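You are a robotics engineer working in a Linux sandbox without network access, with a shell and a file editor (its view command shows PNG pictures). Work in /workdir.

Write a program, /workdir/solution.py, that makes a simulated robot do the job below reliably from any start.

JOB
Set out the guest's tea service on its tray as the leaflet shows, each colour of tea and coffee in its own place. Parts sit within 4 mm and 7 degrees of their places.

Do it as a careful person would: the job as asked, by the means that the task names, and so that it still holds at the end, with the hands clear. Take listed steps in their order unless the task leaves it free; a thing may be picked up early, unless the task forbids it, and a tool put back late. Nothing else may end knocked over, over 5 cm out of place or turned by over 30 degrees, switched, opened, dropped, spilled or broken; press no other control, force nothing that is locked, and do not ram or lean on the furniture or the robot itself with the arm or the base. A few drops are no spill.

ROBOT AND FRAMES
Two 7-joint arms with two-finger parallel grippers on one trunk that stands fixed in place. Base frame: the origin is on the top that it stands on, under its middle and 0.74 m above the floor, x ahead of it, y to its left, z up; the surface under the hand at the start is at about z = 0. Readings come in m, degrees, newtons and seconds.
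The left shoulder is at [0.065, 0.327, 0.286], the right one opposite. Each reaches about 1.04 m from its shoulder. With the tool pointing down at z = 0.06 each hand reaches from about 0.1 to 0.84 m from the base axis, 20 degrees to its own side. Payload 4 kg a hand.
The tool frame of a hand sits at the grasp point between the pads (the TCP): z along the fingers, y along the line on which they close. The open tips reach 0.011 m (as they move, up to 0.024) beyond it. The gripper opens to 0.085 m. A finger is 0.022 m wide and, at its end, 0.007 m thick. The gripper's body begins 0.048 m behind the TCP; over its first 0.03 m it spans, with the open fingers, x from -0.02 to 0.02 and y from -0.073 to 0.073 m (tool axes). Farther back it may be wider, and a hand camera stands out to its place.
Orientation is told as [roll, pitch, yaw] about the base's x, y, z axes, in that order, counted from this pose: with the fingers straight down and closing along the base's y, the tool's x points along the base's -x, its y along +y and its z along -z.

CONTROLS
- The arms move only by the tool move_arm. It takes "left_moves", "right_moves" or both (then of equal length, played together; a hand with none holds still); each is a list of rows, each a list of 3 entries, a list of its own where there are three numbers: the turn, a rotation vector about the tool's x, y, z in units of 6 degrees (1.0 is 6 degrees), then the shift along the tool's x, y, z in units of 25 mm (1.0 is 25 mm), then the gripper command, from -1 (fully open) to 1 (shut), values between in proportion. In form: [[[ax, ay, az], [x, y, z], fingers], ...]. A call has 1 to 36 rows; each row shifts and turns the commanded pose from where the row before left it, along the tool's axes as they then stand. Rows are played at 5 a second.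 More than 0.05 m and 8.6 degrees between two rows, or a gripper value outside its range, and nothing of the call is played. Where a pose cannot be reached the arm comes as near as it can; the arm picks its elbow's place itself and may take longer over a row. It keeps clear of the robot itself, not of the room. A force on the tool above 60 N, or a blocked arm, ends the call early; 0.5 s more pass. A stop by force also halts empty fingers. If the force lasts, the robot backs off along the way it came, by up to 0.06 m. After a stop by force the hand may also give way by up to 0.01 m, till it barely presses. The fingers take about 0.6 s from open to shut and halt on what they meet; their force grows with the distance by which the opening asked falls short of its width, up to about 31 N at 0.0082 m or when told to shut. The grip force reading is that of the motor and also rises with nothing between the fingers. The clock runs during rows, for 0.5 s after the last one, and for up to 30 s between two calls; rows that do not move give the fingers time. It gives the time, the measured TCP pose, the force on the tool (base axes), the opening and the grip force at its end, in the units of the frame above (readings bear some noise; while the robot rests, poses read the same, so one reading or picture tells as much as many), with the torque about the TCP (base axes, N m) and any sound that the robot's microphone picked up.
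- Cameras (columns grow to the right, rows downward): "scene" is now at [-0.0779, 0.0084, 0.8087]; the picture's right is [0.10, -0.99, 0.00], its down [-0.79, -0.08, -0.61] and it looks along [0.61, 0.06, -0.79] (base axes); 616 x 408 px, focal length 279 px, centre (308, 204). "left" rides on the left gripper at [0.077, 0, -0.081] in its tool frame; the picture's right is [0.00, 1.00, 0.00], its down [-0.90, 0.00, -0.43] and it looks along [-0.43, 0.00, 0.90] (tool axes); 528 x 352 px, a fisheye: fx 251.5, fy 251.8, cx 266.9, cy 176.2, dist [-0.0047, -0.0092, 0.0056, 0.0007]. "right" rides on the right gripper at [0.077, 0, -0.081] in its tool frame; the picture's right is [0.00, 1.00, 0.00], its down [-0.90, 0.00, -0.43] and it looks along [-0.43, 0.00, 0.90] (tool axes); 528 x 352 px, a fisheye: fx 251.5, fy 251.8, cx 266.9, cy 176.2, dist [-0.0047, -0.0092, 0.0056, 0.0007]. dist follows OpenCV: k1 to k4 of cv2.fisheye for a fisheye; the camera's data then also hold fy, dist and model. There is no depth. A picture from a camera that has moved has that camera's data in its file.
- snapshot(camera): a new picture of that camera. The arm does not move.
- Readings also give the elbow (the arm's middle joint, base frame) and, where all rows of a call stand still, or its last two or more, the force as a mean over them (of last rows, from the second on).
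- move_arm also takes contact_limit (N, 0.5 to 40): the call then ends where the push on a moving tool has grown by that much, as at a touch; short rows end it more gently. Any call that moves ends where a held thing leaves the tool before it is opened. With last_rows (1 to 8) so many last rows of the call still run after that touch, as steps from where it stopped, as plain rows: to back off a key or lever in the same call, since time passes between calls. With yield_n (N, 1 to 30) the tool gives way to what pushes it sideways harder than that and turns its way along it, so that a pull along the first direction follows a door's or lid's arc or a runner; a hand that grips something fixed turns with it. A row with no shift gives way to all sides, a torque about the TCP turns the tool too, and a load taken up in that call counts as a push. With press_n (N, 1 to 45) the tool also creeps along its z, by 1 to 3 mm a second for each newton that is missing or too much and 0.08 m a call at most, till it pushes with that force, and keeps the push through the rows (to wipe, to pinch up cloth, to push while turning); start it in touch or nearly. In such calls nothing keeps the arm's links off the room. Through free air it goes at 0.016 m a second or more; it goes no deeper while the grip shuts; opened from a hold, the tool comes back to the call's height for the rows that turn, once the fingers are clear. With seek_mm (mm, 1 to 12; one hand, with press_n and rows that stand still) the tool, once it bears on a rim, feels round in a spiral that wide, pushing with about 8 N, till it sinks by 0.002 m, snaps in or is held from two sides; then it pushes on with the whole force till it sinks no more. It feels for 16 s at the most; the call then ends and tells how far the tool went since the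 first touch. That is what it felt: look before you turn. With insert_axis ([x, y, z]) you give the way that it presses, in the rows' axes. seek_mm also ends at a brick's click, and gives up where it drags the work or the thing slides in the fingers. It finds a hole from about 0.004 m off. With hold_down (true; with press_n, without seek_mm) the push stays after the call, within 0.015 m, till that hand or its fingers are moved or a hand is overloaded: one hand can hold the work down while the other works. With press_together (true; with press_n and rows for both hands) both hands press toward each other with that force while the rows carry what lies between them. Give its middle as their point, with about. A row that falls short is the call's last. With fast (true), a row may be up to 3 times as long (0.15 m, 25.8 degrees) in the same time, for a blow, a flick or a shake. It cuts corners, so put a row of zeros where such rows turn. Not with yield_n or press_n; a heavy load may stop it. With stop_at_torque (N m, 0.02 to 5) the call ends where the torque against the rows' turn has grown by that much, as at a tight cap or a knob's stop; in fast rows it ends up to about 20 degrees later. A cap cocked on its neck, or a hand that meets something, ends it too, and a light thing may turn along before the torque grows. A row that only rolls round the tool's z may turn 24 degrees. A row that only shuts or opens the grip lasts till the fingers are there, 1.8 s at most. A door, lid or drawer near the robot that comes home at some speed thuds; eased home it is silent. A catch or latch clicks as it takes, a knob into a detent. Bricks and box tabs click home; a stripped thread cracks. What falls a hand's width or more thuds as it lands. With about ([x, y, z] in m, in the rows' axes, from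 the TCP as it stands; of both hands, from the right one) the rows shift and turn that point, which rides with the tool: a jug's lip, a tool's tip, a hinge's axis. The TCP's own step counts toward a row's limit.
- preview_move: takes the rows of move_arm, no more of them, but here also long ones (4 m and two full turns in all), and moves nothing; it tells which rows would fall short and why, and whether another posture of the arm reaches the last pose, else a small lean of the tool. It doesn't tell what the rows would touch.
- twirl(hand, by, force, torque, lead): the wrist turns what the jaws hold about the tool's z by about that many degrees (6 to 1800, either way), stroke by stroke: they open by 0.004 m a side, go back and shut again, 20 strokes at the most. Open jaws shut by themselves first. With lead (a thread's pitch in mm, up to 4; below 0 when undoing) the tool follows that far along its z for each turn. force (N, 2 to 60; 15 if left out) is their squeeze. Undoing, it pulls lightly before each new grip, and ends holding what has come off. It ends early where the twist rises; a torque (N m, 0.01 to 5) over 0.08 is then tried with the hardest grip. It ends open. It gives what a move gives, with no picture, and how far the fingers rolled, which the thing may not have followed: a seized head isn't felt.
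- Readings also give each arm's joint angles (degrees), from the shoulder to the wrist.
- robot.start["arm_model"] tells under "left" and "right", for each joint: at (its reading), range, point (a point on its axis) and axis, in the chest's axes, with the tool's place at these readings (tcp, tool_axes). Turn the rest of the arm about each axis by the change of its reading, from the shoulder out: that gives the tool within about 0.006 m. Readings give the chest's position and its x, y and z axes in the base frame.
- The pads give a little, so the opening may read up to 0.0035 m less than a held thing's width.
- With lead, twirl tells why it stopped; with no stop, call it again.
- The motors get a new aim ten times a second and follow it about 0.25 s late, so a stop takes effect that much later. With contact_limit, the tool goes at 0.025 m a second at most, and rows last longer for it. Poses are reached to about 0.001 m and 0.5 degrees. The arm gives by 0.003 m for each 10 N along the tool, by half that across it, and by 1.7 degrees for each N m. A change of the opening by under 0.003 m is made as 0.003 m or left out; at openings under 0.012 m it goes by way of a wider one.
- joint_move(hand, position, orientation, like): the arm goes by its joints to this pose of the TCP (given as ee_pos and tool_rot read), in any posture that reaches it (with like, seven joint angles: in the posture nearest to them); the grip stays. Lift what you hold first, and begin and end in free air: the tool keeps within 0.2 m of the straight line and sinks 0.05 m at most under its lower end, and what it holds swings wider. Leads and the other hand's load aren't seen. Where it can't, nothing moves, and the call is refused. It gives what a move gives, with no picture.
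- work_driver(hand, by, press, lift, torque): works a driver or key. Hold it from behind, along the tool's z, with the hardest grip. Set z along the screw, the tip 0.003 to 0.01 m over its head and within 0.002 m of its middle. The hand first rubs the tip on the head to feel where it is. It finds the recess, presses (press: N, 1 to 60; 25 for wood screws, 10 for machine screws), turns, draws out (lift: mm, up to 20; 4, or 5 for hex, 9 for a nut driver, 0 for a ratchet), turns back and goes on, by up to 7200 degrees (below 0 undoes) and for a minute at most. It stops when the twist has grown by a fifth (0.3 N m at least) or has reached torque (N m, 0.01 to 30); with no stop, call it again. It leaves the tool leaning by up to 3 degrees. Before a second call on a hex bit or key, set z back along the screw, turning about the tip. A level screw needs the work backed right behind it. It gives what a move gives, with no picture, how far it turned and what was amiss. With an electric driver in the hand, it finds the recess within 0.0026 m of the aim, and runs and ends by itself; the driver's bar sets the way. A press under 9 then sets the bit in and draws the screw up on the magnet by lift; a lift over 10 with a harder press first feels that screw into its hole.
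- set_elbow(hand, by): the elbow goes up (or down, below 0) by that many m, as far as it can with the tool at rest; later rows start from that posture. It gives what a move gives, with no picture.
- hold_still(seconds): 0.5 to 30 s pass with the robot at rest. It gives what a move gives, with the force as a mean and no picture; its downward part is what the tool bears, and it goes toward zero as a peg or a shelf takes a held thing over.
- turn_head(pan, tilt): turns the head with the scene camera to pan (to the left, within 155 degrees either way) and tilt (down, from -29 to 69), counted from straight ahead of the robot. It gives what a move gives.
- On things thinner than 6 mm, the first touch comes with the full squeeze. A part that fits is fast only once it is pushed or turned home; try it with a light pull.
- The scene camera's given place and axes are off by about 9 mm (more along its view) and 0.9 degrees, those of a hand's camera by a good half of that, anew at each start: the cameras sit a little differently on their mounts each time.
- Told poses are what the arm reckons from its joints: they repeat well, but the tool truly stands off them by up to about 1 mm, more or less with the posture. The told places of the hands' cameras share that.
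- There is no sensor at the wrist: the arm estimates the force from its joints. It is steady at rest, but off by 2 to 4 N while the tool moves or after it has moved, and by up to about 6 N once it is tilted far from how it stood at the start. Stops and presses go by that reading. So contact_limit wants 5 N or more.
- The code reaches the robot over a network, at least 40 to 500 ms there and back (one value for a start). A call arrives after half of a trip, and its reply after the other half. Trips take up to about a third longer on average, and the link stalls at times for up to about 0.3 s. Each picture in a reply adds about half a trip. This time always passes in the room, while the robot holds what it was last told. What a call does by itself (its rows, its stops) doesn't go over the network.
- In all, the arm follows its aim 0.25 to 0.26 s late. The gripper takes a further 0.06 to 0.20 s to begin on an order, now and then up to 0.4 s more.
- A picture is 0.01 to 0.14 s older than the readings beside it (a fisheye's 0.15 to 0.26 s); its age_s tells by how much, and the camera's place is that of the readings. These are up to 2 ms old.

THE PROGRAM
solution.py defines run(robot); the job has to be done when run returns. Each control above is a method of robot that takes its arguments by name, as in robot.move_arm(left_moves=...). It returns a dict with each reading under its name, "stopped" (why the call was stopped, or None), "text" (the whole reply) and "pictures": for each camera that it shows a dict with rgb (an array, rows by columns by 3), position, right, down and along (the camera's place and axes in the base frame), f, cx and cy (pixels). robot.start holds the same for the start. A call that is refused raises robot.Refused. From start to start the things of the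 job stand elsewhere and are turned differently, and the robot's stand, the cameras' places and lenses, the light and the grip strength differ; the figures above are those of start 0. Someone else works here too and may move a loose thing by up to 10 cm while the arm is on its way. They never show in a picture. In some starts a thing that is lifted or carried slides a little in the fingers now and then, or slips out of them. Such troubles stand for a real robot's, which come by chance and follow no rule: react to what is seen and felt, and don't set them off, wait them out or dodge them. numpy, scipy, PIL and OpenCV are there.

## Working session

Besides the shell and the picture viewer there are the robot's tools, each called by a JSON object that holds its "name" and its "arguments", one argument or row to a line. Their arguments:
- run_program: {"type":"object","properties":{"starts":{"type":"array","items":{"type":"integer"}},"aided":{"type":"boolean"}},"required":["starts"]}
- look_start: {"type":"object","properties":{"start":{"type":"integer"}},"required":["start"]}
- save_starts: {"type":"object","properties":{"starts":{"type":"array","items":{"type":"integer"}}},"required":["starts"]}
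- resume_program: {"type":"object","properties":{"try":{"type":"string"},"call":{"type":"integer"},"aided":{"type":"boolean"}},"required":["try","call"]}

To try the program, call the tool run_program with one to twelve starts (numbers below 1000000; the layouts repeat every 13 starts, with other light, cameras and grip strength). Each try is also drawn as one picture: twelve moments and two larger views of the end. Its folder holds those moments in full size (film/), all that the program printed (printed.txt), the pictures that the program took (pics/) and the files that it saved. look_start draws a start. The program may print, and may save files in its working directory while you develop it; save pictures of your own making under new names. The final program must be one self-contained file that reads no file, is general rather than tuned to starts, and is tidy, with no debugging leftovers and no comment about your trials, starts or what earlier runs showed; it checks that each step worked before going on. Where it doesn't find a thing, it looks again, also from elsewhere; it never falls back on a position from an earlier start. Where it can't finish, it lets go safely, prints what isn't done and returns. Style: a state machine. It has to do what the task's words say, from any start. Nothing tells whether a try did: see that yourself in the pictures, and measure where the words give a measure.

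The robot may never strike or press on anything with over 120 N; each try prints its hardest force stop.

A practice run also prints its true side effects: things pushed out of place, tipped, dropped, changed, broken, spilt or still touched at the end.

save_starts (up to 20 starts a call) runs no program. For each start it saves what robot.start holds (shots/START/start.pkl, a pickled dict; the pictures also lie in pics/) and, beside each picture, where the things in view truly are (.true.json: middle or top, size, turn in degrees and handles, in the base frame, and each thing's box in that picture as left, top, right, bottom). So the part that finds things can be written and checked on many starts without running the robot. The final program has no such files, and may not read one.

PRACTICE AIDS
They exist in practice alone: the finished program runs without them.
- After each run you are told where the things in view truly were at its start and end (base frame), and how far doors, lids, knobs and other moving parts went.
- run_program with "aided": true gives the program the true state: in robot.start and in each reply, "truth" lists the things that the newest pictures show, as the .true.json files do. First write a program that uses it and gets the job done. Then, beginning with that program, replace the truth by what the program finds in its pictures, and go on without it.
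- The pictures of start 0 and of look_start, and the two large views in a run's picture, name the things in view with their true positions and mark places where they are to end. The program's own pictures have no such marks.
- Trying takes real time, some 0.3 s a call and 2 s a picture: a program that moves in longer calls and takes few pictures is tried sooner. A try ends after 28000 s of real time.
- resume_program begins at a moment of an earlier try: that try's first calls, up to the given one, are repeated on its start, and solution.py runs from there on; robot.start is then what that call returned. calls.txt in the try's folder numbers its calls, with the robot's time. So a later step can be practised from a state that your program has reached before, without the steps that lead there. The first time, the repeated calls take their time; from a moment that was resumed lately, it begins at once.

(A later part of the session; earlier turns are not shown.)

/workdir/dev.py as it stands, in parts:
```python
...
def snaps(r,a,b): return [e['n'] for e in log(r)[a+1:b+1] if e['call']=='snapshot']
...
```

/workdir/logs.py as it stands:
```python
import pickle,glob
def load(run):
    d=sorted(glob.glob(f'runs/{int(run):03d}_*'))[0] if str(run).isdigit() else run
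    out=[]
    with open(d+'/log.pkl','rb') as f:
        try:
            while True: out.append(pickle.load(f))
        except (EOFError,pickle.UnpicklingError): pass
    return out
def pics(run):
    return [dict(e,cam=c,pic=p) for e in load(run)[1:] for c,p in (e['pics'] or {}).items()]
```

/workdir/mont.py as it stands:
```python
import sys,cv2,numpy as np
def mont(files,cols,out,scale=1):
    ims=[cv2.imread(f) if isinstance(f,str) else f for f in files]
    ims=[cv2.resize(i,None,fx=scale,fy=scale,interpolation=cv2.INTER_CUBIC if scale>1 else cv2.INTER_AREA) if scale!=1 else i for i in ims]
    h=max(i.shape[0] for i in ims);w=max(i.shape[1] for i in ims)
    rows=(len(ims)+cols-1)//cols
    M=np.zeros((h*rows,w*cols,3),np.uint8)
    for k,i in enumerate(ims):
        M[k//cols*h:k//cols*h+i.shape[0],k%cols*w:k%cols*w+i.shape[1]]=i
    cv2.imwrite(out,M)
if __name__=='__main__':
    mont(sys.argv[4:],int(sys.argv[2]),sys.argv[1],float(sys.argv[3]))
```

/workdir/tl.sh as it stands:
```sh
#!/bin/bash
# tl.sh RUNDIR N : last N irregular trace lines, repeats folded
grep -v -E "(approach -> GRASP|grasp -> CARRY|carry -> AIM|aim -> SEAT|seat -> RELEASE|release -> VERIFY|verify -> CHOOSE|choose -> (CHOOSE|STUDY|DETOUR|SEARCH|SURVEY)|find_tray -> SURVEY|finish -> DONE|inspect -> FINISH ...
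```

```bash
cd /workdir && cat src/e_parts.py src/g_planning.py
```

```text
# --------------------------------------------------------------------------- the parts and their places

PITCHES = (0, 10, -10, 20, -20, *range(30, 136, 15), *range(-30, -136, -15))
FROM_BELOW = (*range(120, 181, 15), *range(-120, -180, -15))
ALONG = (0, 20, -20, 38, -38)
ALL_ROUND = tuple(range(-180, 180, 15))


@dataclass(frozen=True)
class Hold:
    """How the jaws take a part, in mm and degrees in the part's frame.

    The finger tips pass one of the spots by one of the depths and to one of the sides. The jaws close along y (along z
    if endwise), turned by one of the yaws, and lean about that line by one of the pitches. With feel, the tips first
    touch down."""

    width: float
    squeeze: float
    spots: tuple
    depths: tuple
    yaws: tuple = (0,)
    pitches: tuple = PITCHES
    sides: tuple = (0,)
    endwise: bool = False
    feel: bool = False


@dataclass(frozen=True, eq=False)
class Kind:
    """A sort of part.

    fold: in how many turns about its upright axis it looks the same (0 for round).
    lying: the tilts at which it rests when it has fallen over, and rolls: its turns about its own axis then.
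    body: the part without its handle.
    sign: points (mm) on a plate's notch or print, which tell its top from its foot."""

    name: str
    solid: Solid
    hue: Hue
    fold: int
    lying: tuple = ()
    holds: tuple = ()
    body: Solid = None
    rolls: tuple = (0,)
    sign: tuple = ()

    @property
    def thin(self):
        """Whether the part is a thin plate, which stands only in its holder or its slot."""
        return any(hold.width < 6 for hold in self.holds)

    @property
    def turns(self):
        return [Pose(R=about(EZ, yaw)) for yaw in range(0, 360, 360 // (self.fold or 24))]


def by_ends(height):
    """The hold by foot and top, for a part that lies with no room at its sides."""
    return Hold(height, 4, ((0, 0, height / 2),), (6, 3), (0, 180), (0,), endwise=True)


def face(xs, zs):
    """Points in the middle plane of a plate."""
    return tuple(itertools.product(xs, [0], zs))


def by_edges(width, spots, square, **way):
    """The holds for a plate that lies flat: the tips touch down beside it by a corner, or at the square pitches."""
    return tuple(Hold(width, 4, spots, (depth,), pitches=pitches, feel=True, **way)
                 for depth, pitches in ((-9.5, (45, -45)), (1, square)))


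BY_SIDES = (Hold(37.4, 4.5, ((0, 0, 46),), (10, 7, 4)), by_ends(50))
BY_WAIST = (Hold(28.4, 4.5, ((0, 0, 15),), (6, 3, 0)), by_ends(28.5),
            Hold(36.2, 4, ((0, 0, 0.5),), (8, 5), pitches=FROM_BELOW))

LOWER = Kind("lower divider", LOWER_DIVIDER, Hue((0.14, -0.28), (0.2, -0.6), 0.06), 2, (90,),
             (Hold(3, 3, face((0, 20, -20), [24]), (8,)),
              *by_edges(32, face(ALONG, [16]), (0,), yaws=(0, 180), endwise=True)),
             rolls=(90, -90), sign=face((-2, 2), range(22, 29)))
UPPER = Kind("upper divider", UPPER_DIVIDER, Hue((0.3, 0.04), (0.7, -0.1), 0.08), 2, (90,),
             (Hold(3, 3, face((20, -20), [30]), (10,)),
              *by_edges(40, face(ALONG, [20]), (0,), yaws=(0, 180), endwise=True)),
             rolls=(90, -90), sign=face((-2, 2), range(4, 12)))
BREAKFAST = Kind("breakfast tea", CARTON, Hue((0.65, -0.06), (1.1, -0.08), 0.08), 4, (90, 180), BY_SIDES)
MINT = Kind("mint tea", CARTON, Hue((-0.35, -0.29), (-0.6, -0.5), 0.07), 4, (90, 180), BY_SIDES)
CAMOMILE = Kind("camomile tea", CARTON, Hue((0.13, -0.72), (0.17, -1.15), 0.07), 4, (90, 180), BY_SIDES)
BERRY = Kind("berry tea", CARTON, Hue((0.23, 0.4), (0.42, 0.7), 0.07), 4, (90, 180), BY_SIDES)
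MILK = Kind("milk pot", MILK_POT, Hue((0.0, 0.0), (-0.05, 0.09), 0.035), 0, (79, 180),
            (Hold(36.4, 4.0, ((0, 0, 25.5),), (13, 9, 6)), by_ends(26),
             Hold(29.5, 4.5, ((0, 0, 8),), (4, 1), pitches=FROM_BELOW)))
TEAL = Kind("teal capsule", CAPSULE, Hue((-0.7, 0.03), (-2.6, 0.1), 0.14), 0, (102, 141, 180), BY_WAIST)
GOLD = Kind("gold capsule", CAPSULE, Hue((0.12, -0.42), (0.25, -1.1), 0.09), 0, (102, 141, 180), BY_WAIST)
WELCOME = Kind("welcome card", CARD, Hue((0.0, -0.04), (0.025, -0.085), 0.022), 2, (90,),
               (Hold(4, 4, ((0, 0, 72),), (12,)), *by_edges(60, face([0], (45, 60, 25, 75, 10)), (90, -90), yaws=(90,))),
               rolls=(90, -90), sign=face(range(-18, 19, 3), range(54, 78, 2)))
WATER = Kind("water bottle", BOTTLE, Hue((-0.22, 0.17), (-0.36, 0.25), 0.03), 0, (90,),
             (Hold(29, 12, ((0, 0, 125.5),), (11,), pitches=(0, 10, -10, 20, -20)),
              Hold(50.4, 9, ((0, 0, 55), (0, 0, 70)), (10,), pitches=(45, -45, 60, -60, 75, -75, 90, -90))))
PLATE = Kind("saucer", SAUCER, WHITE, 0, (),
             (Hold(34, 9, ((0, 34.5, 12), (0, -34.5, 12)), (2,), pitches=(0,), feel=True),))
COFFEE_CUP = Kind("cup", CUP, WHITE, 1, (86,),
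                  (Hold(56, 9, ((0, 0, 48), (0, 0, 36), (0, 0, 26)), (16, 8, 4), yaws=ALL_ROUND),
                   Hold(56, 9, ((0, 0, 28),), (8,), (0, 180), ALL_ROUND, sides=(17, -17), endwise=True)),
                  CUP_BODY, (50, -50))

DIVIDERS = (LOWER, UPPER)

# Things of the room that are no part of the job, and have to be left alone.
BYSTANDERS = [Kind("case", CASE, Hue((-0.06, -0.19), (-0.11, -0.28), 0.04), 2),
              Kind("booklet", BOOKLET, Hue((0.0, 0.0), (0.03, -0.07), 0.025, light=(1.0, 1.2)), 2),
              Kind("beaker", BEAKER, Hue((0.0, 0.05), (0.02, -0.03), 0.06, light=(0.7, 0.45)), 0)]


@dataclass(eq=False)
class Thing:
    """A part where it was seen last; studied once it has been looked at there from all sides.

    merit tells whether the pictures show such a part there at all, rank which of two fits is the truer."""

    kind: Kind
    pose: Pose
    merit: float = 0.0
    rank: float = 0.0
    studied: bool = False

    @property
    def fallen(self):
        return self.pose.tilt > 35

    @property
    def upright(self):
        return self.pose.tilt < 9

    @property
    def middle(self):
        return self.pose(self.kind.solid.middle)

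    @property
    def shape(self):
        return self.kind.solid, self.pose


@dataclass(frozen=True, eq=False)
class Place:
    """Where a part belongs, in mm and degrees in the tray's frame.

    entry is how deep the part goes in, and leeway how far short of that it may stop and still count as in.
    drops are the heights from which it may be let go there."""

    kind: Kind
    at: tuple
    yaw: float
    entry: float
    leeway: float = 2.2
    drops: tuple = (0,)

    def on(self, tray):
        return tray @ level(*np.array(self.at) * MM, self.yaw)

    def holds(self, thing, tray):
        """Whether the part sits in this place."""
        off = self.on(tray).inverse @ thing.pose
        return (thing.kind is self.kind and np.hypot(*off.p[:2]) < 4 * MM and abs(off.p[2]) < 3 * MM and off.tilt < 6
                and (not self.kind.fold or abs(wrap(off.yaw, 360 / self.kind.fold)) < 6))


def carton_place(kind, x, y):
    return Place(kind, (BOX[0] + 24.2 * x, BOX[1] + 24.2 * y, 8), 0, 40, 10, drops=(0, 3, 6))


LEAFLET_STEPS = [
    Place(LOWER, (*BOX, 8), 90, 26, 4),
    Place(UPPER, (*BOX, 8), 0, 32, 4),
    carton_place(BREAKFAST, -1, -1), carton_place(MINT, -1, 1),
    carton_place(CAMOMILE, 1, -1), carton_place(BERRY, 1, 1),
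    *(Place(kind, (CAPSULE_ROWS[kind.name], column, 7), 0, 8)
      for kind in (MILK, TEAL, GOLD) for column in CAPSULE_COLUMNS),
    *(Place(WATER, (*pocket, 7), 0, 20, 10) for pocket in BOTTLE_POCKETS),
    Place(WELCOME, (*CARD_SLOT, 7.5), 90, 20, 10),
    *(Place(PLATE, (*pocket, 7), 0, 8) for pocket in SAUCER_POCKETS),
    *(Place(COFFEE_CUP, (*pocket, 16), 90, 5) for pocket in SAUCER_POCKETS),
]


# --------------------------------------------------------------------------- planning

ROOMY = 6 * MM
LIFT = 0.07


def inside_box(points, low, high):
    return points[((points > low) & (points < high)).all(axis=1)]


class Obstacles:
    """What a hand and its load have to keep clear of: known shapes, and points on other things.

    setbacks are poses of the tool at which a move has failed."""

    def __init__(self, shapes, clutter=None, setbacks=()):
        self.shapes, self.clutter, self.setbacks = shapes, clutter, setbacks
        self.skins = [pose(solid.skin) for solid, pose in shapes]
        self.boxes = [(skin.min(axis=0), skin.max(axis=0)) for skin in self.skins]

    def gaps(self, solid, pose, enough):
        """The distances from the solid to the table and to each shape that is nearer than enough."""
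        points, inverse = pose(solid.skin), pose.inverse
        low, high = points.min(axis=0) - enough, points.max(axis=0) + enough
        gaps = [points[:, 2].min()]
        for (other, place), skin, (least, most) in zip(self.shapes, self.skins, self.boxes):
            if (low < most).all() and (high > least).all():
                mine, theirs = inside_box(points, least - enough, most + enough), inside_box(skin, low, high)
                gaps.append(min(other.distance(place.inverse(mine)).min(initial=enough),
                                solid.distance(inverse(theirs)).min(initial=enough)))
        return np.minimum(gaps, enough)

    def crowding(self, solid, pose):
        """How much of the clutter is in the solid's way."""
        near = self.clutter[np.linalg.norm(self.clutter - pose(solid.middle), axis=1) < solid.reach]
        return np.clip(1 - solid.distance(pose.inverse(near)) / ROOMY, 0, 2).sum()

    def clear(self, solid, pose, margin):
        return self.gaps(solid, pose, margin).min() >= margin


@lru_cache(maxsize=None)
def grips(kind):
    """The ways to hold the part: each a cost, a hold, and the tool's pose in the part's frame."""
    own, found = Obstacles([(kind.solid, Pose(EZ))]), []
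    for hold in kind.holds:
        for spot, depth, side, yaw, pitch in itertools.product(hold.spots, hold.depths, hold.sides, hold.yaws, hold.pitches):
            R = about(EX, 90 * hold.endwise) @ pointing(180 + yaw, pitch)
            grip = Pose((np.array(spot) + R @ [side, 0, depth - tip_reach(hold.width)]) * MM, R)
            if hold.feel or all(own.clear(hand(hold.width + gap, hold.width), grip.shifted(EZ), 2.5 * MM) for gap in (8, 16)):
                cost = 1.5 * kind.holds.index(hold) + 0.35 * hold.depths.index(depth) + 0.1 * hold.spots.index(spot)
                found.append((cost + (yaw / 160) ** 2 * (not hold.endwise), hold, grip))
    return found


def lean_cost(R):
    """What speaks against the tool's axes: its lean, and the slope of the line on which it closes."""
    lean, slope = angle_between(R[:, 2], -EZ), abs(angle_between(R[:, 1], EZ) - 90)
    return (lean / 25) ** 2 + (slope / 14) ** 2 if lean < 70 and slope < 40 else np.inf


def links_clear(arm, joints, obstacles):
    """Whether the arm's links keep well off everything, the other arm included, at these joint angles."""
    links = arm.chain.links(joints)
    return (clearance(links, obstacles.shapes, 0.07) >= 0.07
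            and np.linalg.norm(links[:, None] - arm.parked_partner, axis=2).min() > 0.2)


def reach_cost(arm, tool, obstacles):
    """What speaks against the arm's posture at a pose of the tool, and the angle of its last joint there."""
    posture = arm.chain.posture(tool)
    if (posture is None or arm.chain.posture(tool.shifted(EZ * LIFT), margin=2) is None
            or not links_clear(arm, posture, obstacles)):
        return np.inf, 0.0
    stretched, straight_wrist = max(0, 35 - posture[3]) / 15, max(0, 15 - abs(posture[5])) / 10
    failures = sum(tool.apart(other, [CAMERA]) < 0.025 for other in obstacles.setbacks)
    return stretched ** 2 + straight_wrist ** 2 + (posture[6] / 220) ** 4 + 1.5 * failures, posture[6]


@dataclass
class Stance:
    """One end of a move: the part's pose, the opening (mm) of the jaws around it and the angle of the last joint."""

    cost: float
    part: Pose
    opening: float
    wrist: float


def stances_at(arm, poses, grip, hold, obstacles, gaps, drops=(0,)):
    """The ways in which the arm can have the part at each of the poses; gaps maps a finger's gap to its cost."""
    found = []
    for pose in poses:
        cost = lean_cost(pose.R @ grip.R)
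        if cost < np.inf:
            reach, wrist = reach_cost(arm, pose @ grip, obstacles)
            cost += reach
        options = []
        for drop, (gap, extra) in itertools.product(drops, gaps.items()):
            extra += 0.12 * drop
            if cost == np.inf or options and min(option.cost for option in options) <= cost + extra:
                continue
            part, opening = pose.shifted(EZ * drop * MM), max(hold.width + 2 * gap, 13)
            jaws = hand(opening, hold.width)
            room = obstacles.gaps(jaws, part @ grip, ROOMY)
            if room.min() > -1 * MM and (abs(pose.R[2] @ grip.R[:, 1]) < 0.1 or all(
                    obstacles.clear(jaws, way_out(part @ grip, (part @ grip).p[2] + rise), 2 * MM) for rise in (0.02, 0.04))):
                extra += 4 * ((1 - room / ROOMY) ** 3).sum() + 8 * max(0.0, 0.5 - room.min() / MM)
                extra += 2 * np.log1p(obstacles.crowding(jaws, part @ grip))
                options.append(Stance(cost + extra, part, opening, wrist))
        found += sorted(options, key=lambda option: option.cost)[:1]
    return found


PICK_GAPS = {7: 0.0, 5: 0.2, 3: 0.8, 2: 1.6}
RELEASE_GAPS = {5: 0.0, 3: 0.1, 1.7: 0.4}


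@dataclass
class Plan:
    """How an arm brings a part to a place, or to a free spot if place is None.

    grip is the tool's pose in the part's frame, goal the part's pose when it is let go; openings are in mm."""

    cost: float
    arm: Arm
    thing: Thing
    hold: Hold
    grip: Pose
    goal: Pose
    taking: float
    leaving: float
    place: Place = None

    @property
    def entry(self):
        """Over how long a way down the part is guided at its goal."""
        return (self.place.entry if self.place else 20 if self.thing.kind.thin else 12) * MM

    @property
    def leeway(self):
        return (self.place.leeway if self.place else 6) * MM

    @property
    def drop(self):
        return self.goal.p[2] - self.place.at[2] * MM if self.place else 0.0


def plan_move(thing, goals, place, arms, obstacles, limit=np.inf):
    """The cheapest way to bring the part to one of the goals, or None; arms maps each arm to the cost of using it."""
    if not goals:
        return None
    kind, best = thing.kind, None
    starts = [thing.pose @ turned for turned in kind.turns]
    bounds = [(rank + min(lean_cost(start.R @ grip.R) for start in starts)
               + min(lean_cost(goal.R @ grip.R) for goal in goals) + extra, rank + extra, arm, hold, grip)
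              for rank, hold, grip in grips(kind) for arm, extra in arms.items()]
    for bound, cost, arm, hold, grip in sorted(bounds, key=lambda entry: entry[0]):
        if bound >= limit:
            break
        picks = stances_at(arm, starts, grip, hold, obstacles, PICK_GAPS)
        puts = picks and stances_at(arm, goals, grip, hold, obstacles, RELEASE_GAPS, place.drops if place else (0,))
        for pick, put in itertools.product(picks, puts):
            total = cost + pick.cost + put.cost + abs(pick.wrist - put.wrist) / 300
            if total < (best.cost if best else limit):
                turned = thing.pose.inverse @ pick.part
                best = Plan(total, arm, thing, hold, turned @ grip, put.part @ turned.inverse,
                            pick.opening, put.opening, place)
                limit = min(limit, 0.8 * total - 0.2)
    return best


def plan_put(plan, held, goals, place, obstacles):
    """The plan changed to the cheapest of the goals for a part that is already in the hand, or None."""
    arm, drops = plan.arm, place.drops if place else (0,)
    puts = stances_at(arm, goals, held.inverse, plan.hold, obstacles, RELEASE_GAPS, drops)
    put = min(puts, key=lambda stance: stance.cost + abs(stance.wrist - arm.joints[6]) / 100, default=None)
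    return put and replace(plan, goal=put.part, leaving=put.opening, place=place)


def free_spots(thing, table, shapes, count=3):
    """Level spots near the part that have the most room around them."""
    taken = table.under([(TRAY, table.tray), *table.holders.values(), *shapes], 0) | table.behind_leaflet | ~table.top
    taken[table.index(np.vstack([table.clutter, circle(200, 0, CELL)[0]]))] = True
    room = ndimage.distance_transform_edt(~taken).ravel() * CELL
    inside, size = table.inside_mat(table.cells), min(thing.kind.solid.reach, 0.05)
    score = np.minimum(room, 0.1) - 0.08 * np.linalg.norm(table.cells - thing.middle, axis=1)
    score[(room < size + 0.012) | (np.abs(inside) < size)] = -np.inf
    spots = []
    while len(spots) < count and score.max() > -np.inf:
        best = score.argmax()
        spots.append(table.cells[best] + EZ * MAT * (inside[best] > 0))
        score[np.linalg.norm(table.cells - spots[-1], axis=1) < 0.06] = -np.inf
    return spots


def standing_on(spots, kind):
    return resting(kind, spots, [about(EZ, yaw) for yaw in range(0, 360, 30)])


def lying_on(spots, kind):
    return resting(kind, spots, [about(EZ, yaw) @ about(EY, tilt) @ about(EZ, roll)
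                                 for yaw in range(0, 360, 45) for tilt in kind.lying[:1] for roll in kind.rolls])


def on_end(kind, tray):
    """Poses of a divider that stands on one end in the card's slot, where the jaws can get at its faces."""
    return resting(kind, [tray(np.array([*CARD_SLOT, 7.5]) * MM)],
                   [tray.R @ about(EZ, yaw) @ about(EY, tilt) for yaw in (90, 270) for tilt in (90, -90)])


def way_out(tool, height):
    """The tool's pose drawn up to a height, square to the line on which the jaws close."""
    up = EZ - tool.R[:, 1] * tool.R[2, 1]
    return tool.shifted(up * (height - tool.p[2]) / up[2])


def hover_route(arm, tool, obstacles):
    """Poses on either side of a grasp and then above it, as low as the open hand passes over everything."""
    behind = tool.shifted(-tool.R[:, 2] * 0.045)
    sides = [behind.shifted(tool.R[:, 1] * [1, 1, 0] * side) for side in (-0.04, 0.04)]
    for height in np.arange(tool.p[2] + 0.045, 0.3, 0.01):
        route = [arm.raised(pose, height) for pose in (*sides, way_out(tool, height))]
        passed = [Pose(point, tool.R) for a, b in zip(route, route[1:]) for point in np.linspace(a.p, b.p, 7)]
        if all(obstacles.clear(hand(85), pose, 0.015) and not obstacles.crowding(hand(85), pose) for pose in passed):
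            return route
    raise Trouble("there is no room for the hand over the part")


def roomiest(tool, obstacles, loads):
    """The tool's pose shifted a little sideways, away from what its loads brush against."""
    def crowded(shift):
        gaps = np.concatenate([obstacles.gaps(solid, tool.shifted(shift) @ held, 8 * MM) for solid, held in loads])
        return (8 * MM - gaps).sum() + 0.2 * np.linalg.norm(shift)

    return tool.shifted(min(grid(8 * MM, 8 * MM, 4 * MM), key=crowded))


def carrying_route(arm, goal, obstacles, loads):
    """Poses up, across and down to goal, as low as clears everything; loads are solids with their poses in the tool."""
    start = arm.aimed
    for height in np.arange(min(start.p[2], goal.p[2]), 0.5, 0.008):
        up, over = arm.raised(start, height), arm.raised(goal, height)
        across = [up, *arm.line(up, over, arm.joints, 0.015)[0]]
        if all(obstacles.clear(solid, pose @ held, 0.016) and not obstacles.crowding(solid, pose.shifted(-0.05 * EZ) @ held)
               for solid, held in loads for pose in across):
            return [start.at_height(min(up.p[2], start.p[2] + LIFT)), up, over,
                    goal.at_height(min(over.p[2], goal.p[2] + LIFT)), goal]
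    raise Trouble("there is no free way")


def viewpoint(arm, target, distance, side):
    """A pose from which the hand camera looks at target, the hand turned by about side from the line of the arm."""
    azimuth = heading(target - arm.chain.shoulder)
    choices = sorted((abs(tilt - 12) / 15 + abs(wrap(yaw - side)) / 40, tilt, yaw)
                     for tilt in (12, 0, 25, -15, -30) for yaw in range(0, 360, 15))
    for _, tilt, yaw in choices:
        R = pointing(azimuth + yaw, 25.5 - tilt)
        pose = Pose(target - R @ (CAMERA + distance * GAZE), R)
        pose = pose.at_height(max(pose.p[2], 0.33 if pose.p[0] < 0.42 else 0.2))
        if arm.chain.posture(pose, margin=8) is not None:
            return pose
    return None
```

```bash
cd /workdir && cat e6a.py e6.py; for s in 52 54 60; do echo == $s; ./tl.sh 027_start$s 60; done
```

```text
SEED,MOST,STEPS,DROP=1,16,[0,1,12,13,14],{0:1,1:1,14:1}

# ---- dev: practise recovery: let go of parts in mid-carry; skip those that are not recovered
_carry,_choose,_finish,_survey=Job.carry,Job.choose,Job.finish,Job.survey
_ALL=list(LEAFLET_STEPS)
_D=dict(skipped=[],cur=None)
Job.open_places=lambda self:[_ALL[i] for i in STEPS if _ALL[i] not in self.seated and _ALL[i] not in _D['skipped']]
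def _missing(self):
    kinds=Counter(p.kind for p in _ALL if p not in self.seated and p not in _D['skipped'])-Counter(t.kind for t in self.loose)
    return list(kinds.elements())
Job.missing=_missing
def _todo(job):
    if 'rng' not in _D:
        _D['rng']=g=np.random.default_rng(int(abs(job.rig.robot.start['left_ee_pos'][0])*1e4)+SEED)
        _D['todo']={_ALL[i] for i in STEPS if g.uniform()<DROP.get(i,0)}
    return _D['todo']
def _end(job,word):
    if _D['cur']: place,n=_D['cur']; print(f'EVENT {place.kind.name} {n}-{REC.n} {word}'); _D['cur']=None
def choose(self):
    if _D['cur'] and not any(t.kind is _D['cur'][0].kind and (self.table.on_tray(t.middle) or not t.upright) for t in self.loose) and _D['cur'][0] in self.seated and not self.missing(): _end(self,'ok')
    if self.open_places() and self.tries[self.open_places()[0]]>MOST: return State.FINISH
    return _choose(self)
def survey(self):
    if self.table is not None:
        if not self.may_try(('resurvey',self.open_places()[0]),1): return State.FINISH
        self.tries['survey']=1
    return _survey(self)
def finish(self):
    if not self.open_places() or self.table is None or self.held is not None: return _finish(self)
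    place=self.open_places()[0]; print(f'FAILED {place.kind.name} at {REC.n}'); _end(self,'FAILED'); _D['skipped'].append(place); self.last_seen=[]; self.tries['recover']=0
    s=self.subject
    if s in self.loose and s.kind is place.kind: self.loose.remove(s); self.bystanders.append(s)
    return State.CHOOSE
def carry(self):
    plan,arm=self.plan,self.arm
    if plan.place in _todo(self) and not _D['cur']:
        _D['todo'].remove(plan.place); solid=plan.thing.kind.solid
        loads,obstacles=[(hand(round(arm.opening/MM)),Pose()),(solid,self.held)],self.obstacles(but=plan.thing)
        arm.go(arm.aimed.shifted(EZ*0.012),pace=0.006,rest=0)
        poses,last,joints=[],arm.aimed,arm.joints
        for goal in carrying_route(arm,plan.goal.shifted(EZ*(plan.entry+HEADROOM))@self.held.inverse,obstacles,loads):
            part,joints=arm.line(last,goal,joints,0.015); poses+=part; last=goal
        k=int(_D['rng'].uniform(.15,.95)*len(poses))
        _D['cur']=(plan.place,REC.n)
        if k>3 and arm.play(poses[:k-2]): raise Trouble('real slip')
        arm.asked=min(arm.opening+0.012,FULL_OPEN); arm.play(poses[max(k-2,0):k+2])
        raise Trouble(f'let go at {(arm.pose@self.held).p.round(3)}')
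    return _carry(self)
Job.carry,Job.choose,Job.finish,Job.survey=carry,choose,finish,survey
== 52
6-38 survey -> CHOOSE [];38-38 choose -> APPROACH lower divider left cost 0.1 at [0.419 0.323 0.025] tilt 0 lean 0,0;48-51 carry -> TROUBLE let go at [0.433 0.276 0.053];53-60 search -> CHOOSE [];60-70 S;70-70 D;93-104 S;104-104 D;111-114 grasp -> CHOOSE;114-121 search -> CHOOSE [];121-131 S;131-131 D;148-151 seat -> AIM;159-170 S;170-170 D;190-190 choose -> APPROACH upper divider left cost 0.3 at [0.48 0.323 0.029] tilt 0 lean 0,0;201-204 carry -> TROUBLE let go at [0.458 0.171 0.062];206-213 search -> CHOOSE [];213-223 S;223-223 D;245-246 verify -> STUDY;246-257 S;257-257 D;257-262 A!;262-269 search -> CHOOSE ['upper divider'];269-307 survey -> CHOOSE ['upper divider'];307-307 survey -> FINISH ['upper divider'];307-307 finish -> CHOOSE;307-307 choose -> APPROACH water bottle left cost 0.0 at [ 0.518 -0.172 0.075] tilt 0 lean 0,0;327-327 choose -> APPROACH water bottle left cost 0.0 at [ 0.42 -0.179 0.075] tilt 0 lean 0,0;348-348 choose -> APPROACH welcome card left cost 0.4 at [ 0.585 -0.174 0.052] tilt 0 lean 10,10;358-361 carry -> TROUBLE let go at [0.451 0.074 0.107];363-369 search -> CHOOSE ['welcome card'];369-407 survey -> CHOOSE ['welcome card'];407-407 survey -> FINISH ['welcome card'];407-407 finish -> CHOOSE;407-407 choose -> INSPECT;
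carry: let go at [0.433 0.276 0.053]
EVENT lower divider 49-190 ok
carry: let go at [0.458 0.171 0.062]
FAILED upper divider at 307
EVENT upper divider 202-307 FAILED
carry: let go at [0.451 0.074 0.107]
FAILED welcome card at 407
EVENT welcome card 359-407 FAILED
real s 1376 cpu 339 calls 414 clock 1235.7
== 54
6-38 survey -> CHOOSE [];38-38 choose -> APPROACH lower divider left cost 0.1 at [0.419 0.573 0.025] tilt 0 lean 0,0;48-51 carry -> TROUBLE let go at [0.45 0.457 0.052];53-60 search -> CHOOSE [];60-70 S;70-70 D;91-91 choose -> APPROACH upper divider left cost 0.4 at [0.48 0.574 0.029] tilt 0 lean 0,0;102-105 carry -> TROUBLE let go at [0.471 0.483 0.077];107-113 search -> CHOOSE [];113-123 S;123-123 D;146-157 S;157-157 D;173-176 seat -> AIM;183-184 verify -> STUDY;184-195 S;195-201 search -> CHOOSE ['upper divider'];201-239 survey -> CHOOSE ['upper divider'];239-239 survey -> FINISH ['upper divider'];239-239 finish -> CHOOSE;239-239 choose -> APPROACH water bottle left cost 0.0 at [0.496 0.086 0.075] tilt 0 lean 0,0;259-259 choose -> APPROACH water bottle left cost 0.0 at [0.253 0.015 0.066] tilt 0 lean 0,0;280-280 choose -> APPROACH welcome card left cost 0.1 at [0.591 0.081 0.052] tilt 0 lean 0,0;290-293 carry -> TROUBLE let go at [0.462 0.307 0.157];295-301 search -> CHOOSE ['welcome card'];301-339 survey -> CHOOSE ['welcome card'];339-339 survey -> FINISH ['welcome card'];339-339 finish -> CHOOSE;339-339 choose -> INSPECT;
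carry: let go at [0.45  0.457 0.052]
EVENT lower divider 49-91 ok
carry: let go at [0.471 0.483 0.077]
FAILED upper divider at 239
EVENT upper divider 103-239 FAILED
carry: let go at [0.462 0.307 0.157]
FAILED welcome card at 339
EVENT welcome card 291-339 FAILED
real s 1207 cpu 301 calls 346 clock 1008.0
== 60
247-247 choose -> APPROACH water bottle left cost 0.0 at [0.516 0.208 0.075] tilt 0 lean 0,0;267-267 choose -> APPROACH water bottle left cost 0.0 at [0.409 0.187 0.075] tilt 0 lean 0,0;288-288 choose -> APPROACH welcome card left cost 0.2 at [0.597 0.203 0.052] tilt 0 lean 0,0;298-301 carry -> TROUBLE let go at [0.461 0.431 0.158];303-309 search -> CHOOSE [];309-319 S;319-319 D;335-336 aim -> CARRY;346-357 S;357-357 D;380-392 S;392-392 choose -> APPROACH welcome card left cost 0.4 at [0.592 0.203 0.054] tilt 6 lean 6,0;407-410 seat -> AIM;411-414 seat -> AIM;415-418 seat -> AIM;419-422 seat -> AIM;423-426 seat -> AIM;427-430 seat -> AIM;431-434 seat -> AIM;435-438 seat -> AIM;439-442 seat -> AIM;443-446 seat -> AIM;447-450 seat -> AIM;451-454 seat -> AIM;455-458 seat -> TROUBLE the welcome card does not go in;458-458 recover -> CARRY;462-465 seat -> AIM;473-484 S;484-484 choose -> APPROACH welcome card left cost 1.8 at [0.592 0.204 0.054] tilt 6 lean 21,20;499-502 seat -> AIM;503-506 seat -> AIM;507-510 seat -> AIM;511-514 seat -> AIM;515-518 seat -> AIM;519-522 seat -> AIM;523-526 seat -> AIM;527-530 seat -> AIM;531-534 seat -> AIM;535-538 seat -> AIM;539-542 seat -> AIM;543-546 seat -> AIM;547-551 seat -> TROUBLE the welcome card does not go in;551-551 recover -> CARRY;562-573 S;573-573 choose -> APPROACH welcome card left cost 1.6 at [0.592 0.205 0.053] tilt 6 lean 21,20;588-591 seat -> AIM;592-595 seat -> AIM;596-599 seat -> AIM;600-603 seat -> AIM;604-607 seat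 -> AIM;608-611 seat -> AIM;612-615 seat -> AIM;616-619 seat -> AIM;620-623 seat -> AIM;624-627 seat -> AIM;628-631 seat -> AIM;632-635 seat -> AIM;636-639 seat -> TROUBLE the welcome card does not go in;642-648 search -> CHOOSE [];648-648 choose -> INSPECT;
carry: let go at [0.43  0.674 0.053]
EVENT lower divider 45-87 ok
carry: let go at [0.46  0.611 0.077]
FAILED upper divider at 247
EVENT upper divider 99-247 FAILED
carry: let go at [0.461 0.431 0.158]
seat: the welcome card does not go in
seat: the welcome card does not go in
seat: the welcome card does not go in
EVENT welcome card 299-648 ok
real s 1861 cpu 341 calls 655 clock 1635.2
```

```bash
cd /workdir && cat t62.py t63.py t64.py; python3 t62.py 027_start52 220 270 upper; python3 t62.py 027_start54 150 200 upper
```

```text
# t62.py RUN a b word : belief vs truth of the handled part at each state
from dev import *
r,a,b,word=sys.argv[1],int(sys.argv[2]),int(sys.argv[3]),sys.argv[4]
L=log(r); last=None
def tr(n,mid):
    for m in range(n,max(n-14,0),-1):
        c=[t for t in L[m]['st'].get('truth') or [] if word in t['name']]
        c=[t for t in c if np.linalg.norm(np.array(t['centre'])-mid)<.12]
        if c:
            t=min(c,key=lambda t:np.linalg.norm(np.array(t['centre'])-mid)); return f"T {t['centre']} yaw {t.get('yaw')} tilt {t.get('tilt')}"
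    return ''
for n,name,f in states(r):
    if not a<=n<=b or name not in('approach','choose','grasp','aim','detour','release'): continue
    j=jobat(r,f)
    th=[t for t in j.loose if word in t.kind.name]
    if not th: continue
    t=j.plan.thing if j.plan and j.plan.thing in th else th[0]
    s=f"{t.middle.round(3)} z{t.pose.R[:,2].round(2)} yaw{t.pose.yaw:.0f}"
    if name=='approach': p=j.plan; s+=f" | {p.arm.side} c{p.cost:.1f} tool z{(t.pose@p.grip).R[:,2].round(2)} goal {p.goal(t.kind.solid.middle).round(3)} z{p.goal.R[:,2].round(2)} {'PLACE' if p.place else ''}"
    elif name in('aim','release'): s=f"held {(j.arm.pose@j.held)(t.kind.solid.middle).round(3)} z{(j.arm.pose@j.held).R[:,2].round(2)} "+tr(n,j.arm.pose.p)
    else: s+=' '+tr(n,t.middle)
    if s!=last: print(n,name,s)
    last=s
# t63.py RUN:n:x,y[,z][:half_mm] ... : plain crops around a point, with beliefs drawn
from dev import *
ims=[]
for arg in sys.argv[1:]:
    r,ns,p,*h=arg.split(':'); p=np.r_[[float(a) for a in p.split(',')],.025][:3]; half=float(h[0])*MM if h else .06
    for n in map(int,ns.split(',')):
        S=states(r); j=jobat(r,[s for s in S if s[0]<n][-1][2]); v=viewat(r,n,j)
        c=v.project(p); h_=np.linalg.norm(v.project(p+v.axes[0]*half)-c); size=380; s=size/2/h_
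        im=cv2.warpAffine(gam(v.picture['rgb'][:,:,::-1]),np.array([[s,0,size/2-c[0]*s],[0,s,size/2-c[1]*s]]),(size,size),flags=cv2.INTER_CUBIC)
        for t in j.things():
            if np.linalg.norm(t.middle-p)<half*1.5:
                for q in (v.project(visible_outline(*t.shape,v)[0])-c)*s+size/2: cv2.circle(im,tuple(int(round(a)) for a in q),1,(0,0,255),-1)
        cv2.putText(im,f'{r[-2:]}:{n}',(5,20),0,.7,(0,0,255),2); ims.append(im)
    print(r,n,[(t['name'],t['centre'],t.get('yaw'),t.get('tilt')) for t in log(r)[n]['st'].get('truth') or [] if np.linalg.norm(t['centre']-p)<half])
while len(ims)%4: ims.append(ims[0]*0)
cv2.imwrite('v/a.png',np.vstack([np.hstack(ims[i:i+4]) for i in range(0,len(ims),4)]))
# t64.py RUN:state:n[:word] ... : tumbled() on the views of that state
from dev import *
rows=[]
for arg in sys.argv[1:]:
    r,name,n,*w=arg.split(':'); a,b,f,l=[s for s in spans(r,name) if s[0]==int(n)][0]
    j=jobat(r,f); th=j.subject if name=='study' else j.plan.thing
    if w: k=[p.kind for p in LEAFLET_STEPS if w[0] in p.kind.name][0]; th=Thing(k,Pose(np.array([float(x) for x in w[1].split(',')])-k.solid.middle))
    V=[viewat(r,n,j) for n in snaps(r,a,b)]; t0=time.time()
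    F=tumbled(th.kind,th.middle,V,j.table,j.covers(th)); dt=time.time()-t0
    s0=settle(th.kind,th.pose,V,j.table,j.covers(th),(8,4,2.5,1.5,1.5))
    d=lambda f:f"{f.middle.round(3)} z{f.pose.R[:,2].round(2)} t{f.pose.tilt:.0f} m{f.merit:.2f} r{f.rank:.2f}"
    print(arg,f'{dt:.1f}s local',d(s0)); [print('    ',d(f)) for f in F]
    s=likeliest(F+[s0])
    row=[c for w,v in best_views(V,s.middle) for c in (crop(v,s.kind.solid,s.pose,200),)]
    rows.append(np.hstack(row+[row[0]*0]*(3-len(row))))
if len(rows)%2: rows.append(rows[0]*0)
cv2.imwrite('v/a.png',np.vstack([np.hstack(rows[i:i+2]) for i in range(0,len(rows),2)]))
223 approach [0.466 0.178 0.043] z[ 0.44 -0.9  -0.04] yaw-153 | left c10.7 tool z[ 0.52  0.3  -0.8 ] goal [0.45  0.075 0.056] z[ 0. -1. -0.] 
223 choose [0.466 0.178 0.043] z[ 0.44 -0.9  -0.04] yaw-153 T [0.466, 0.178, 0.041] yaw 27.0 tilt 93
231 grasp [0.465 0.177 0.042] z[ 0.44 -0.9  -0.05] yaw-153 T [0.466, 0.178, 0.041] yaw 27.0 tilt 93
238 aim held [0.449 0.074 0.086] z[ 0. -1. -0.] T [0.448, 0.074, 0.085] yaw 39.0 tilt 90
241 release held [0.45  0.074 0.057] z[ 0. -1.  0.] T [0.448, 0.075, 0.055] yaw 11.0 tilt 90
257 approach [0.444 0.078 0.059] z[ 0.   -1.   -0.09] yaw-72 | left c8.3 tool z[-0.02  0.77 -0.64] goal [0.459 0.173 0.028] z[ 0. -0.  1.] PLACE
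257 choose [0.444 0.078 0.059] z[ 0.   -1.   -0.09] yaw-72 T [0.448, 0.075, 0.055] yaw 0.0 tilt 90
157 approach [0.339 0.669 0.002] z[-1. -0.  0.] yaw-90 | left c35.5 tool z[ 0.   -0.71 -0.71] goal [0.451 0.325 0.056] z[-0. -1.  0.] 
157 choose [0.339 0.669 0.002] z[-1. -0.  0.] yaw-90 T [0.339, 0.668, 0.002] yaw 90.0 tilt 90
164 grasp [0.339 0.67  0.001] z[-1. -0.  0.] yaw-90 T [0.339, 0.668, 0.002] yaw 90.0 tilt 90
172 aim held [0.451 0.325 0.087] z[-0.01 -1.    0.  ] T [0.452, 0.325, 0.086] yaw 72.0 tilt 90
176 aim held [0.451 0.325 0.086] z[-0.01 -1.    0.  ] T [0.451, 0.325, 0.085] yaw 59.0 tilt 90
179 release held [0.45  0.325 0.056] z[-0.01 -1.    0.  ] T [0.45, 0.325, 0.055] yaw 64.0 tilt 90
```

```bash
cd /workdir && cat dev.py | head -80; python3 - <<'E'
from dev import *
print(snaps('027_start52',245,262)); print(snaps('027_start54',183,201))
E
```

```text
import pickle,sys,glob,os,json,time
exec(''.join(open(f).read() for f in sorted(glob.glob('src/*.py'))))
from logs import pics,load
from mont import mont
from geo import gam,hit
np.set_printoptions(precision=4,suppress=True,linewidth=200)
def toolpose(s,h): return Pose(s[h+'_ee_pos'],Rotation.from_euler('xyz',s[h+'_tool_rot'],degrees=True).as_matrix()@DOWN)
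exec(open('devser.py').read())
from types import SimpleNamespace as NS
def mkview(pic,st,h,mount=None,cast=np.zeros(2)):
    v=View(pic,NS(pose=toolpose(st,h),opening=st[h+'_opening'],cast=cast,mount=mount or _NOM,calibrated=mount is not None)); v.picture=pic; v.hand=h; return v
def mk(e,M=None):
    v=mkview(e['pic'],e['st'],e['cam'],M and Pose(*M[e['cam']])); v.tag=e['tag']; v.n=e['n']; return v
SURV=['runs/013_start1']+sorted(glob.glob('runs/014_*'))
def survey(d):
    "views, tray, truth of a survey run"
    P=[p for p in pics(d) if p['call']=='snapshot']
    T={}
    for e in load(d)[1:]:
        for t in e['st'].get('truth') or []: T[(t['name'],tuple(t['centre']))]=t
    c=d+'/cal2.pkl'
    if not os.path.exists(c):
        t=[t for t in T.values() if t['name']=='tea tray'][0]; M={}; TR={}
        for h in('right','left'):
            V=[mk(p) for p in P if p['cam']==h]; m,f=calibrate(V,_NOM,level(*t["centre"][:2],0,t["yaw"]-90),False); M[h]=(m.p,m.R); TR[h]=(f.pose.p,f.pose.R)
            print(d,h,round(f.support,2),((f.pose.p[:2]-t['centre'][:2])/MM).round(1),round(f.pose.yaw,2),m.p/MM)
        pickle.dump((M,TR),open(c,'wb'))
    M,TR=pickle.load(open(c,'rb'))
    V=[mk(p,M) for p in P]; tray=Pose(*TR['left'])
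    for h in M:
        c=colour_cast([v for v in V if v.hand==h and v.tag=='cal'],tray)
        for v in V:
            if v.hand==h: v.cast=c
    return V,tray,list(T.values())
def draw(v,items,scale=2,g=.7):
    I=cv2.resize(gam(v.picture['rgb'][:,:,::-1],g),None,fx=scale,fy=scale,interpolation=cv2.INTER_CUBIC)
    for S,P,*name in items:
        p,_=visible_outline(S,P,v)
        for q in (v.project(P(S.middle))[None] if 0 else v.project(p)): cv2.circle(I,tuple(((q+.5)*scale-.5).round().astype(int).tolist()),1,(0,0,255),-1)
        if name and len(p): cv2.putText(I,name[0],tuple((v.project(p).max(0)*scale).astype(int).tolist()),0,.4,(0,0,0))
    return I
def crop(v,S,P,size=200,dots=True):
    p,t=S.outline(P.inverse(v.eye)); px=v.project(P(p)); c=(px.min(0)+px.max(0))/2; h=(px.max(0)-px.min(0)).max()*.75; s=size/2/h
    im=cv2.warpAffine(gam(v.picture['rgb'][:,:,::-1]),np.array([[s,0,size/2-c[0]*s],[0,s,size/2-c[1]*s]]),(size,size),flags=cv2.INTER_CUBIC)
    if dots:
        for q in (px-c)*s+size/2: cv2.circle(im,tuple(int(round(a)) for a in q),1,(0,0,255),-1)
    return im
def rundir(r): return sorted(glob.glob(f'runs/{int(r):03d}_*'))[0] if str(r).isdigit() else ('runs/'+r if not r.startswith('runs/') else r)
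_LOGS={}
def log(r):
    d=rundir(r)
    if d not in _LOGS: _LOGS[d]=load(d)
    return _LOGS[d]
def states(r,name=''): return [(int(os.path.basename(f)[:4]),os.path.basename(f)[5:-4],f) for f in sorted(glob.glob(rundir(r)+f'/state/*{name}.pkl'))]
def jobat(r,path):
    L=log(r); n=int(os.path.basename(path)[:4])
    class Rb: start=dict(L[0]['start'])
    if 'arm_model' not in Rb.start: Rb.start['arm_model']=load(16)[0]['start']['arm_model']
    j=_restore(Job(Rb),path)
    if j.table and not j.bystanders and int(rundir(r)[5:8])<20: j.bystanders=[Thing(k,j.tray@P) for k,P in zip(BYSTANDERS,(level(-.016,-.547,0),level(.162,-.501,0,95),level(.162,-.595,0)))]
    if n: j.rig.readings.update(L[n]['st'])
    if int(rundir(r)[5:8])<18 and j.table:
        for a in j.arms: a.mount=Pose(*recal(r,j.tray)[a.side])
    return j
def viewat(r,n,j):
    e=log(r)[n]; h=e['kw']['camera']; a=[a for a in j.arms if a.side==h][0]
    return mkview(e['pics'][h],e['st'],h,a.mount,a.cast)
def snaps(r,a,b): return [e['n'] for e in log(r)[a+1:b+1] if e['call']=='snapshot']
def spans(r,name):
    out=[]
    for l in open(rundir(r)+'/trace.txt'):
        w=l.split(); a,b=map(int,w[0].split('-'))
        if w[3]==name: out.append((a,b,rundir(r)+f'/state/{a:04d}_{name}.pkl',l))
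    return out
def recal(r,tray):
    c=rundir(r)+'/cal2.pkl'
    if not os.path.exists(c):
        a,b,_,_=spans(r,'survey')[0]; M={}
        for h in('left','right'):
            V=[mkview(log(r)[n]['pics'][h],log(r)[n]['st'],h) for n in snaps(r,a,b) if log(r)[n]['kw']['camera']==h]
[246, 249, 251, 253, 255, 257, 260, 262]
[184, 187, 189, 191, 193, 195, 197, 199, 201]
```

```bash
cd /workdir && python3 t63.py 027_start52:246,249,251,253,255,257,260,262:0.449,0.075,0.06:70
```

```text
027_start52 262 [('upper divider', [0.448, 0.075, 0.055], 0.0, 90)]
```

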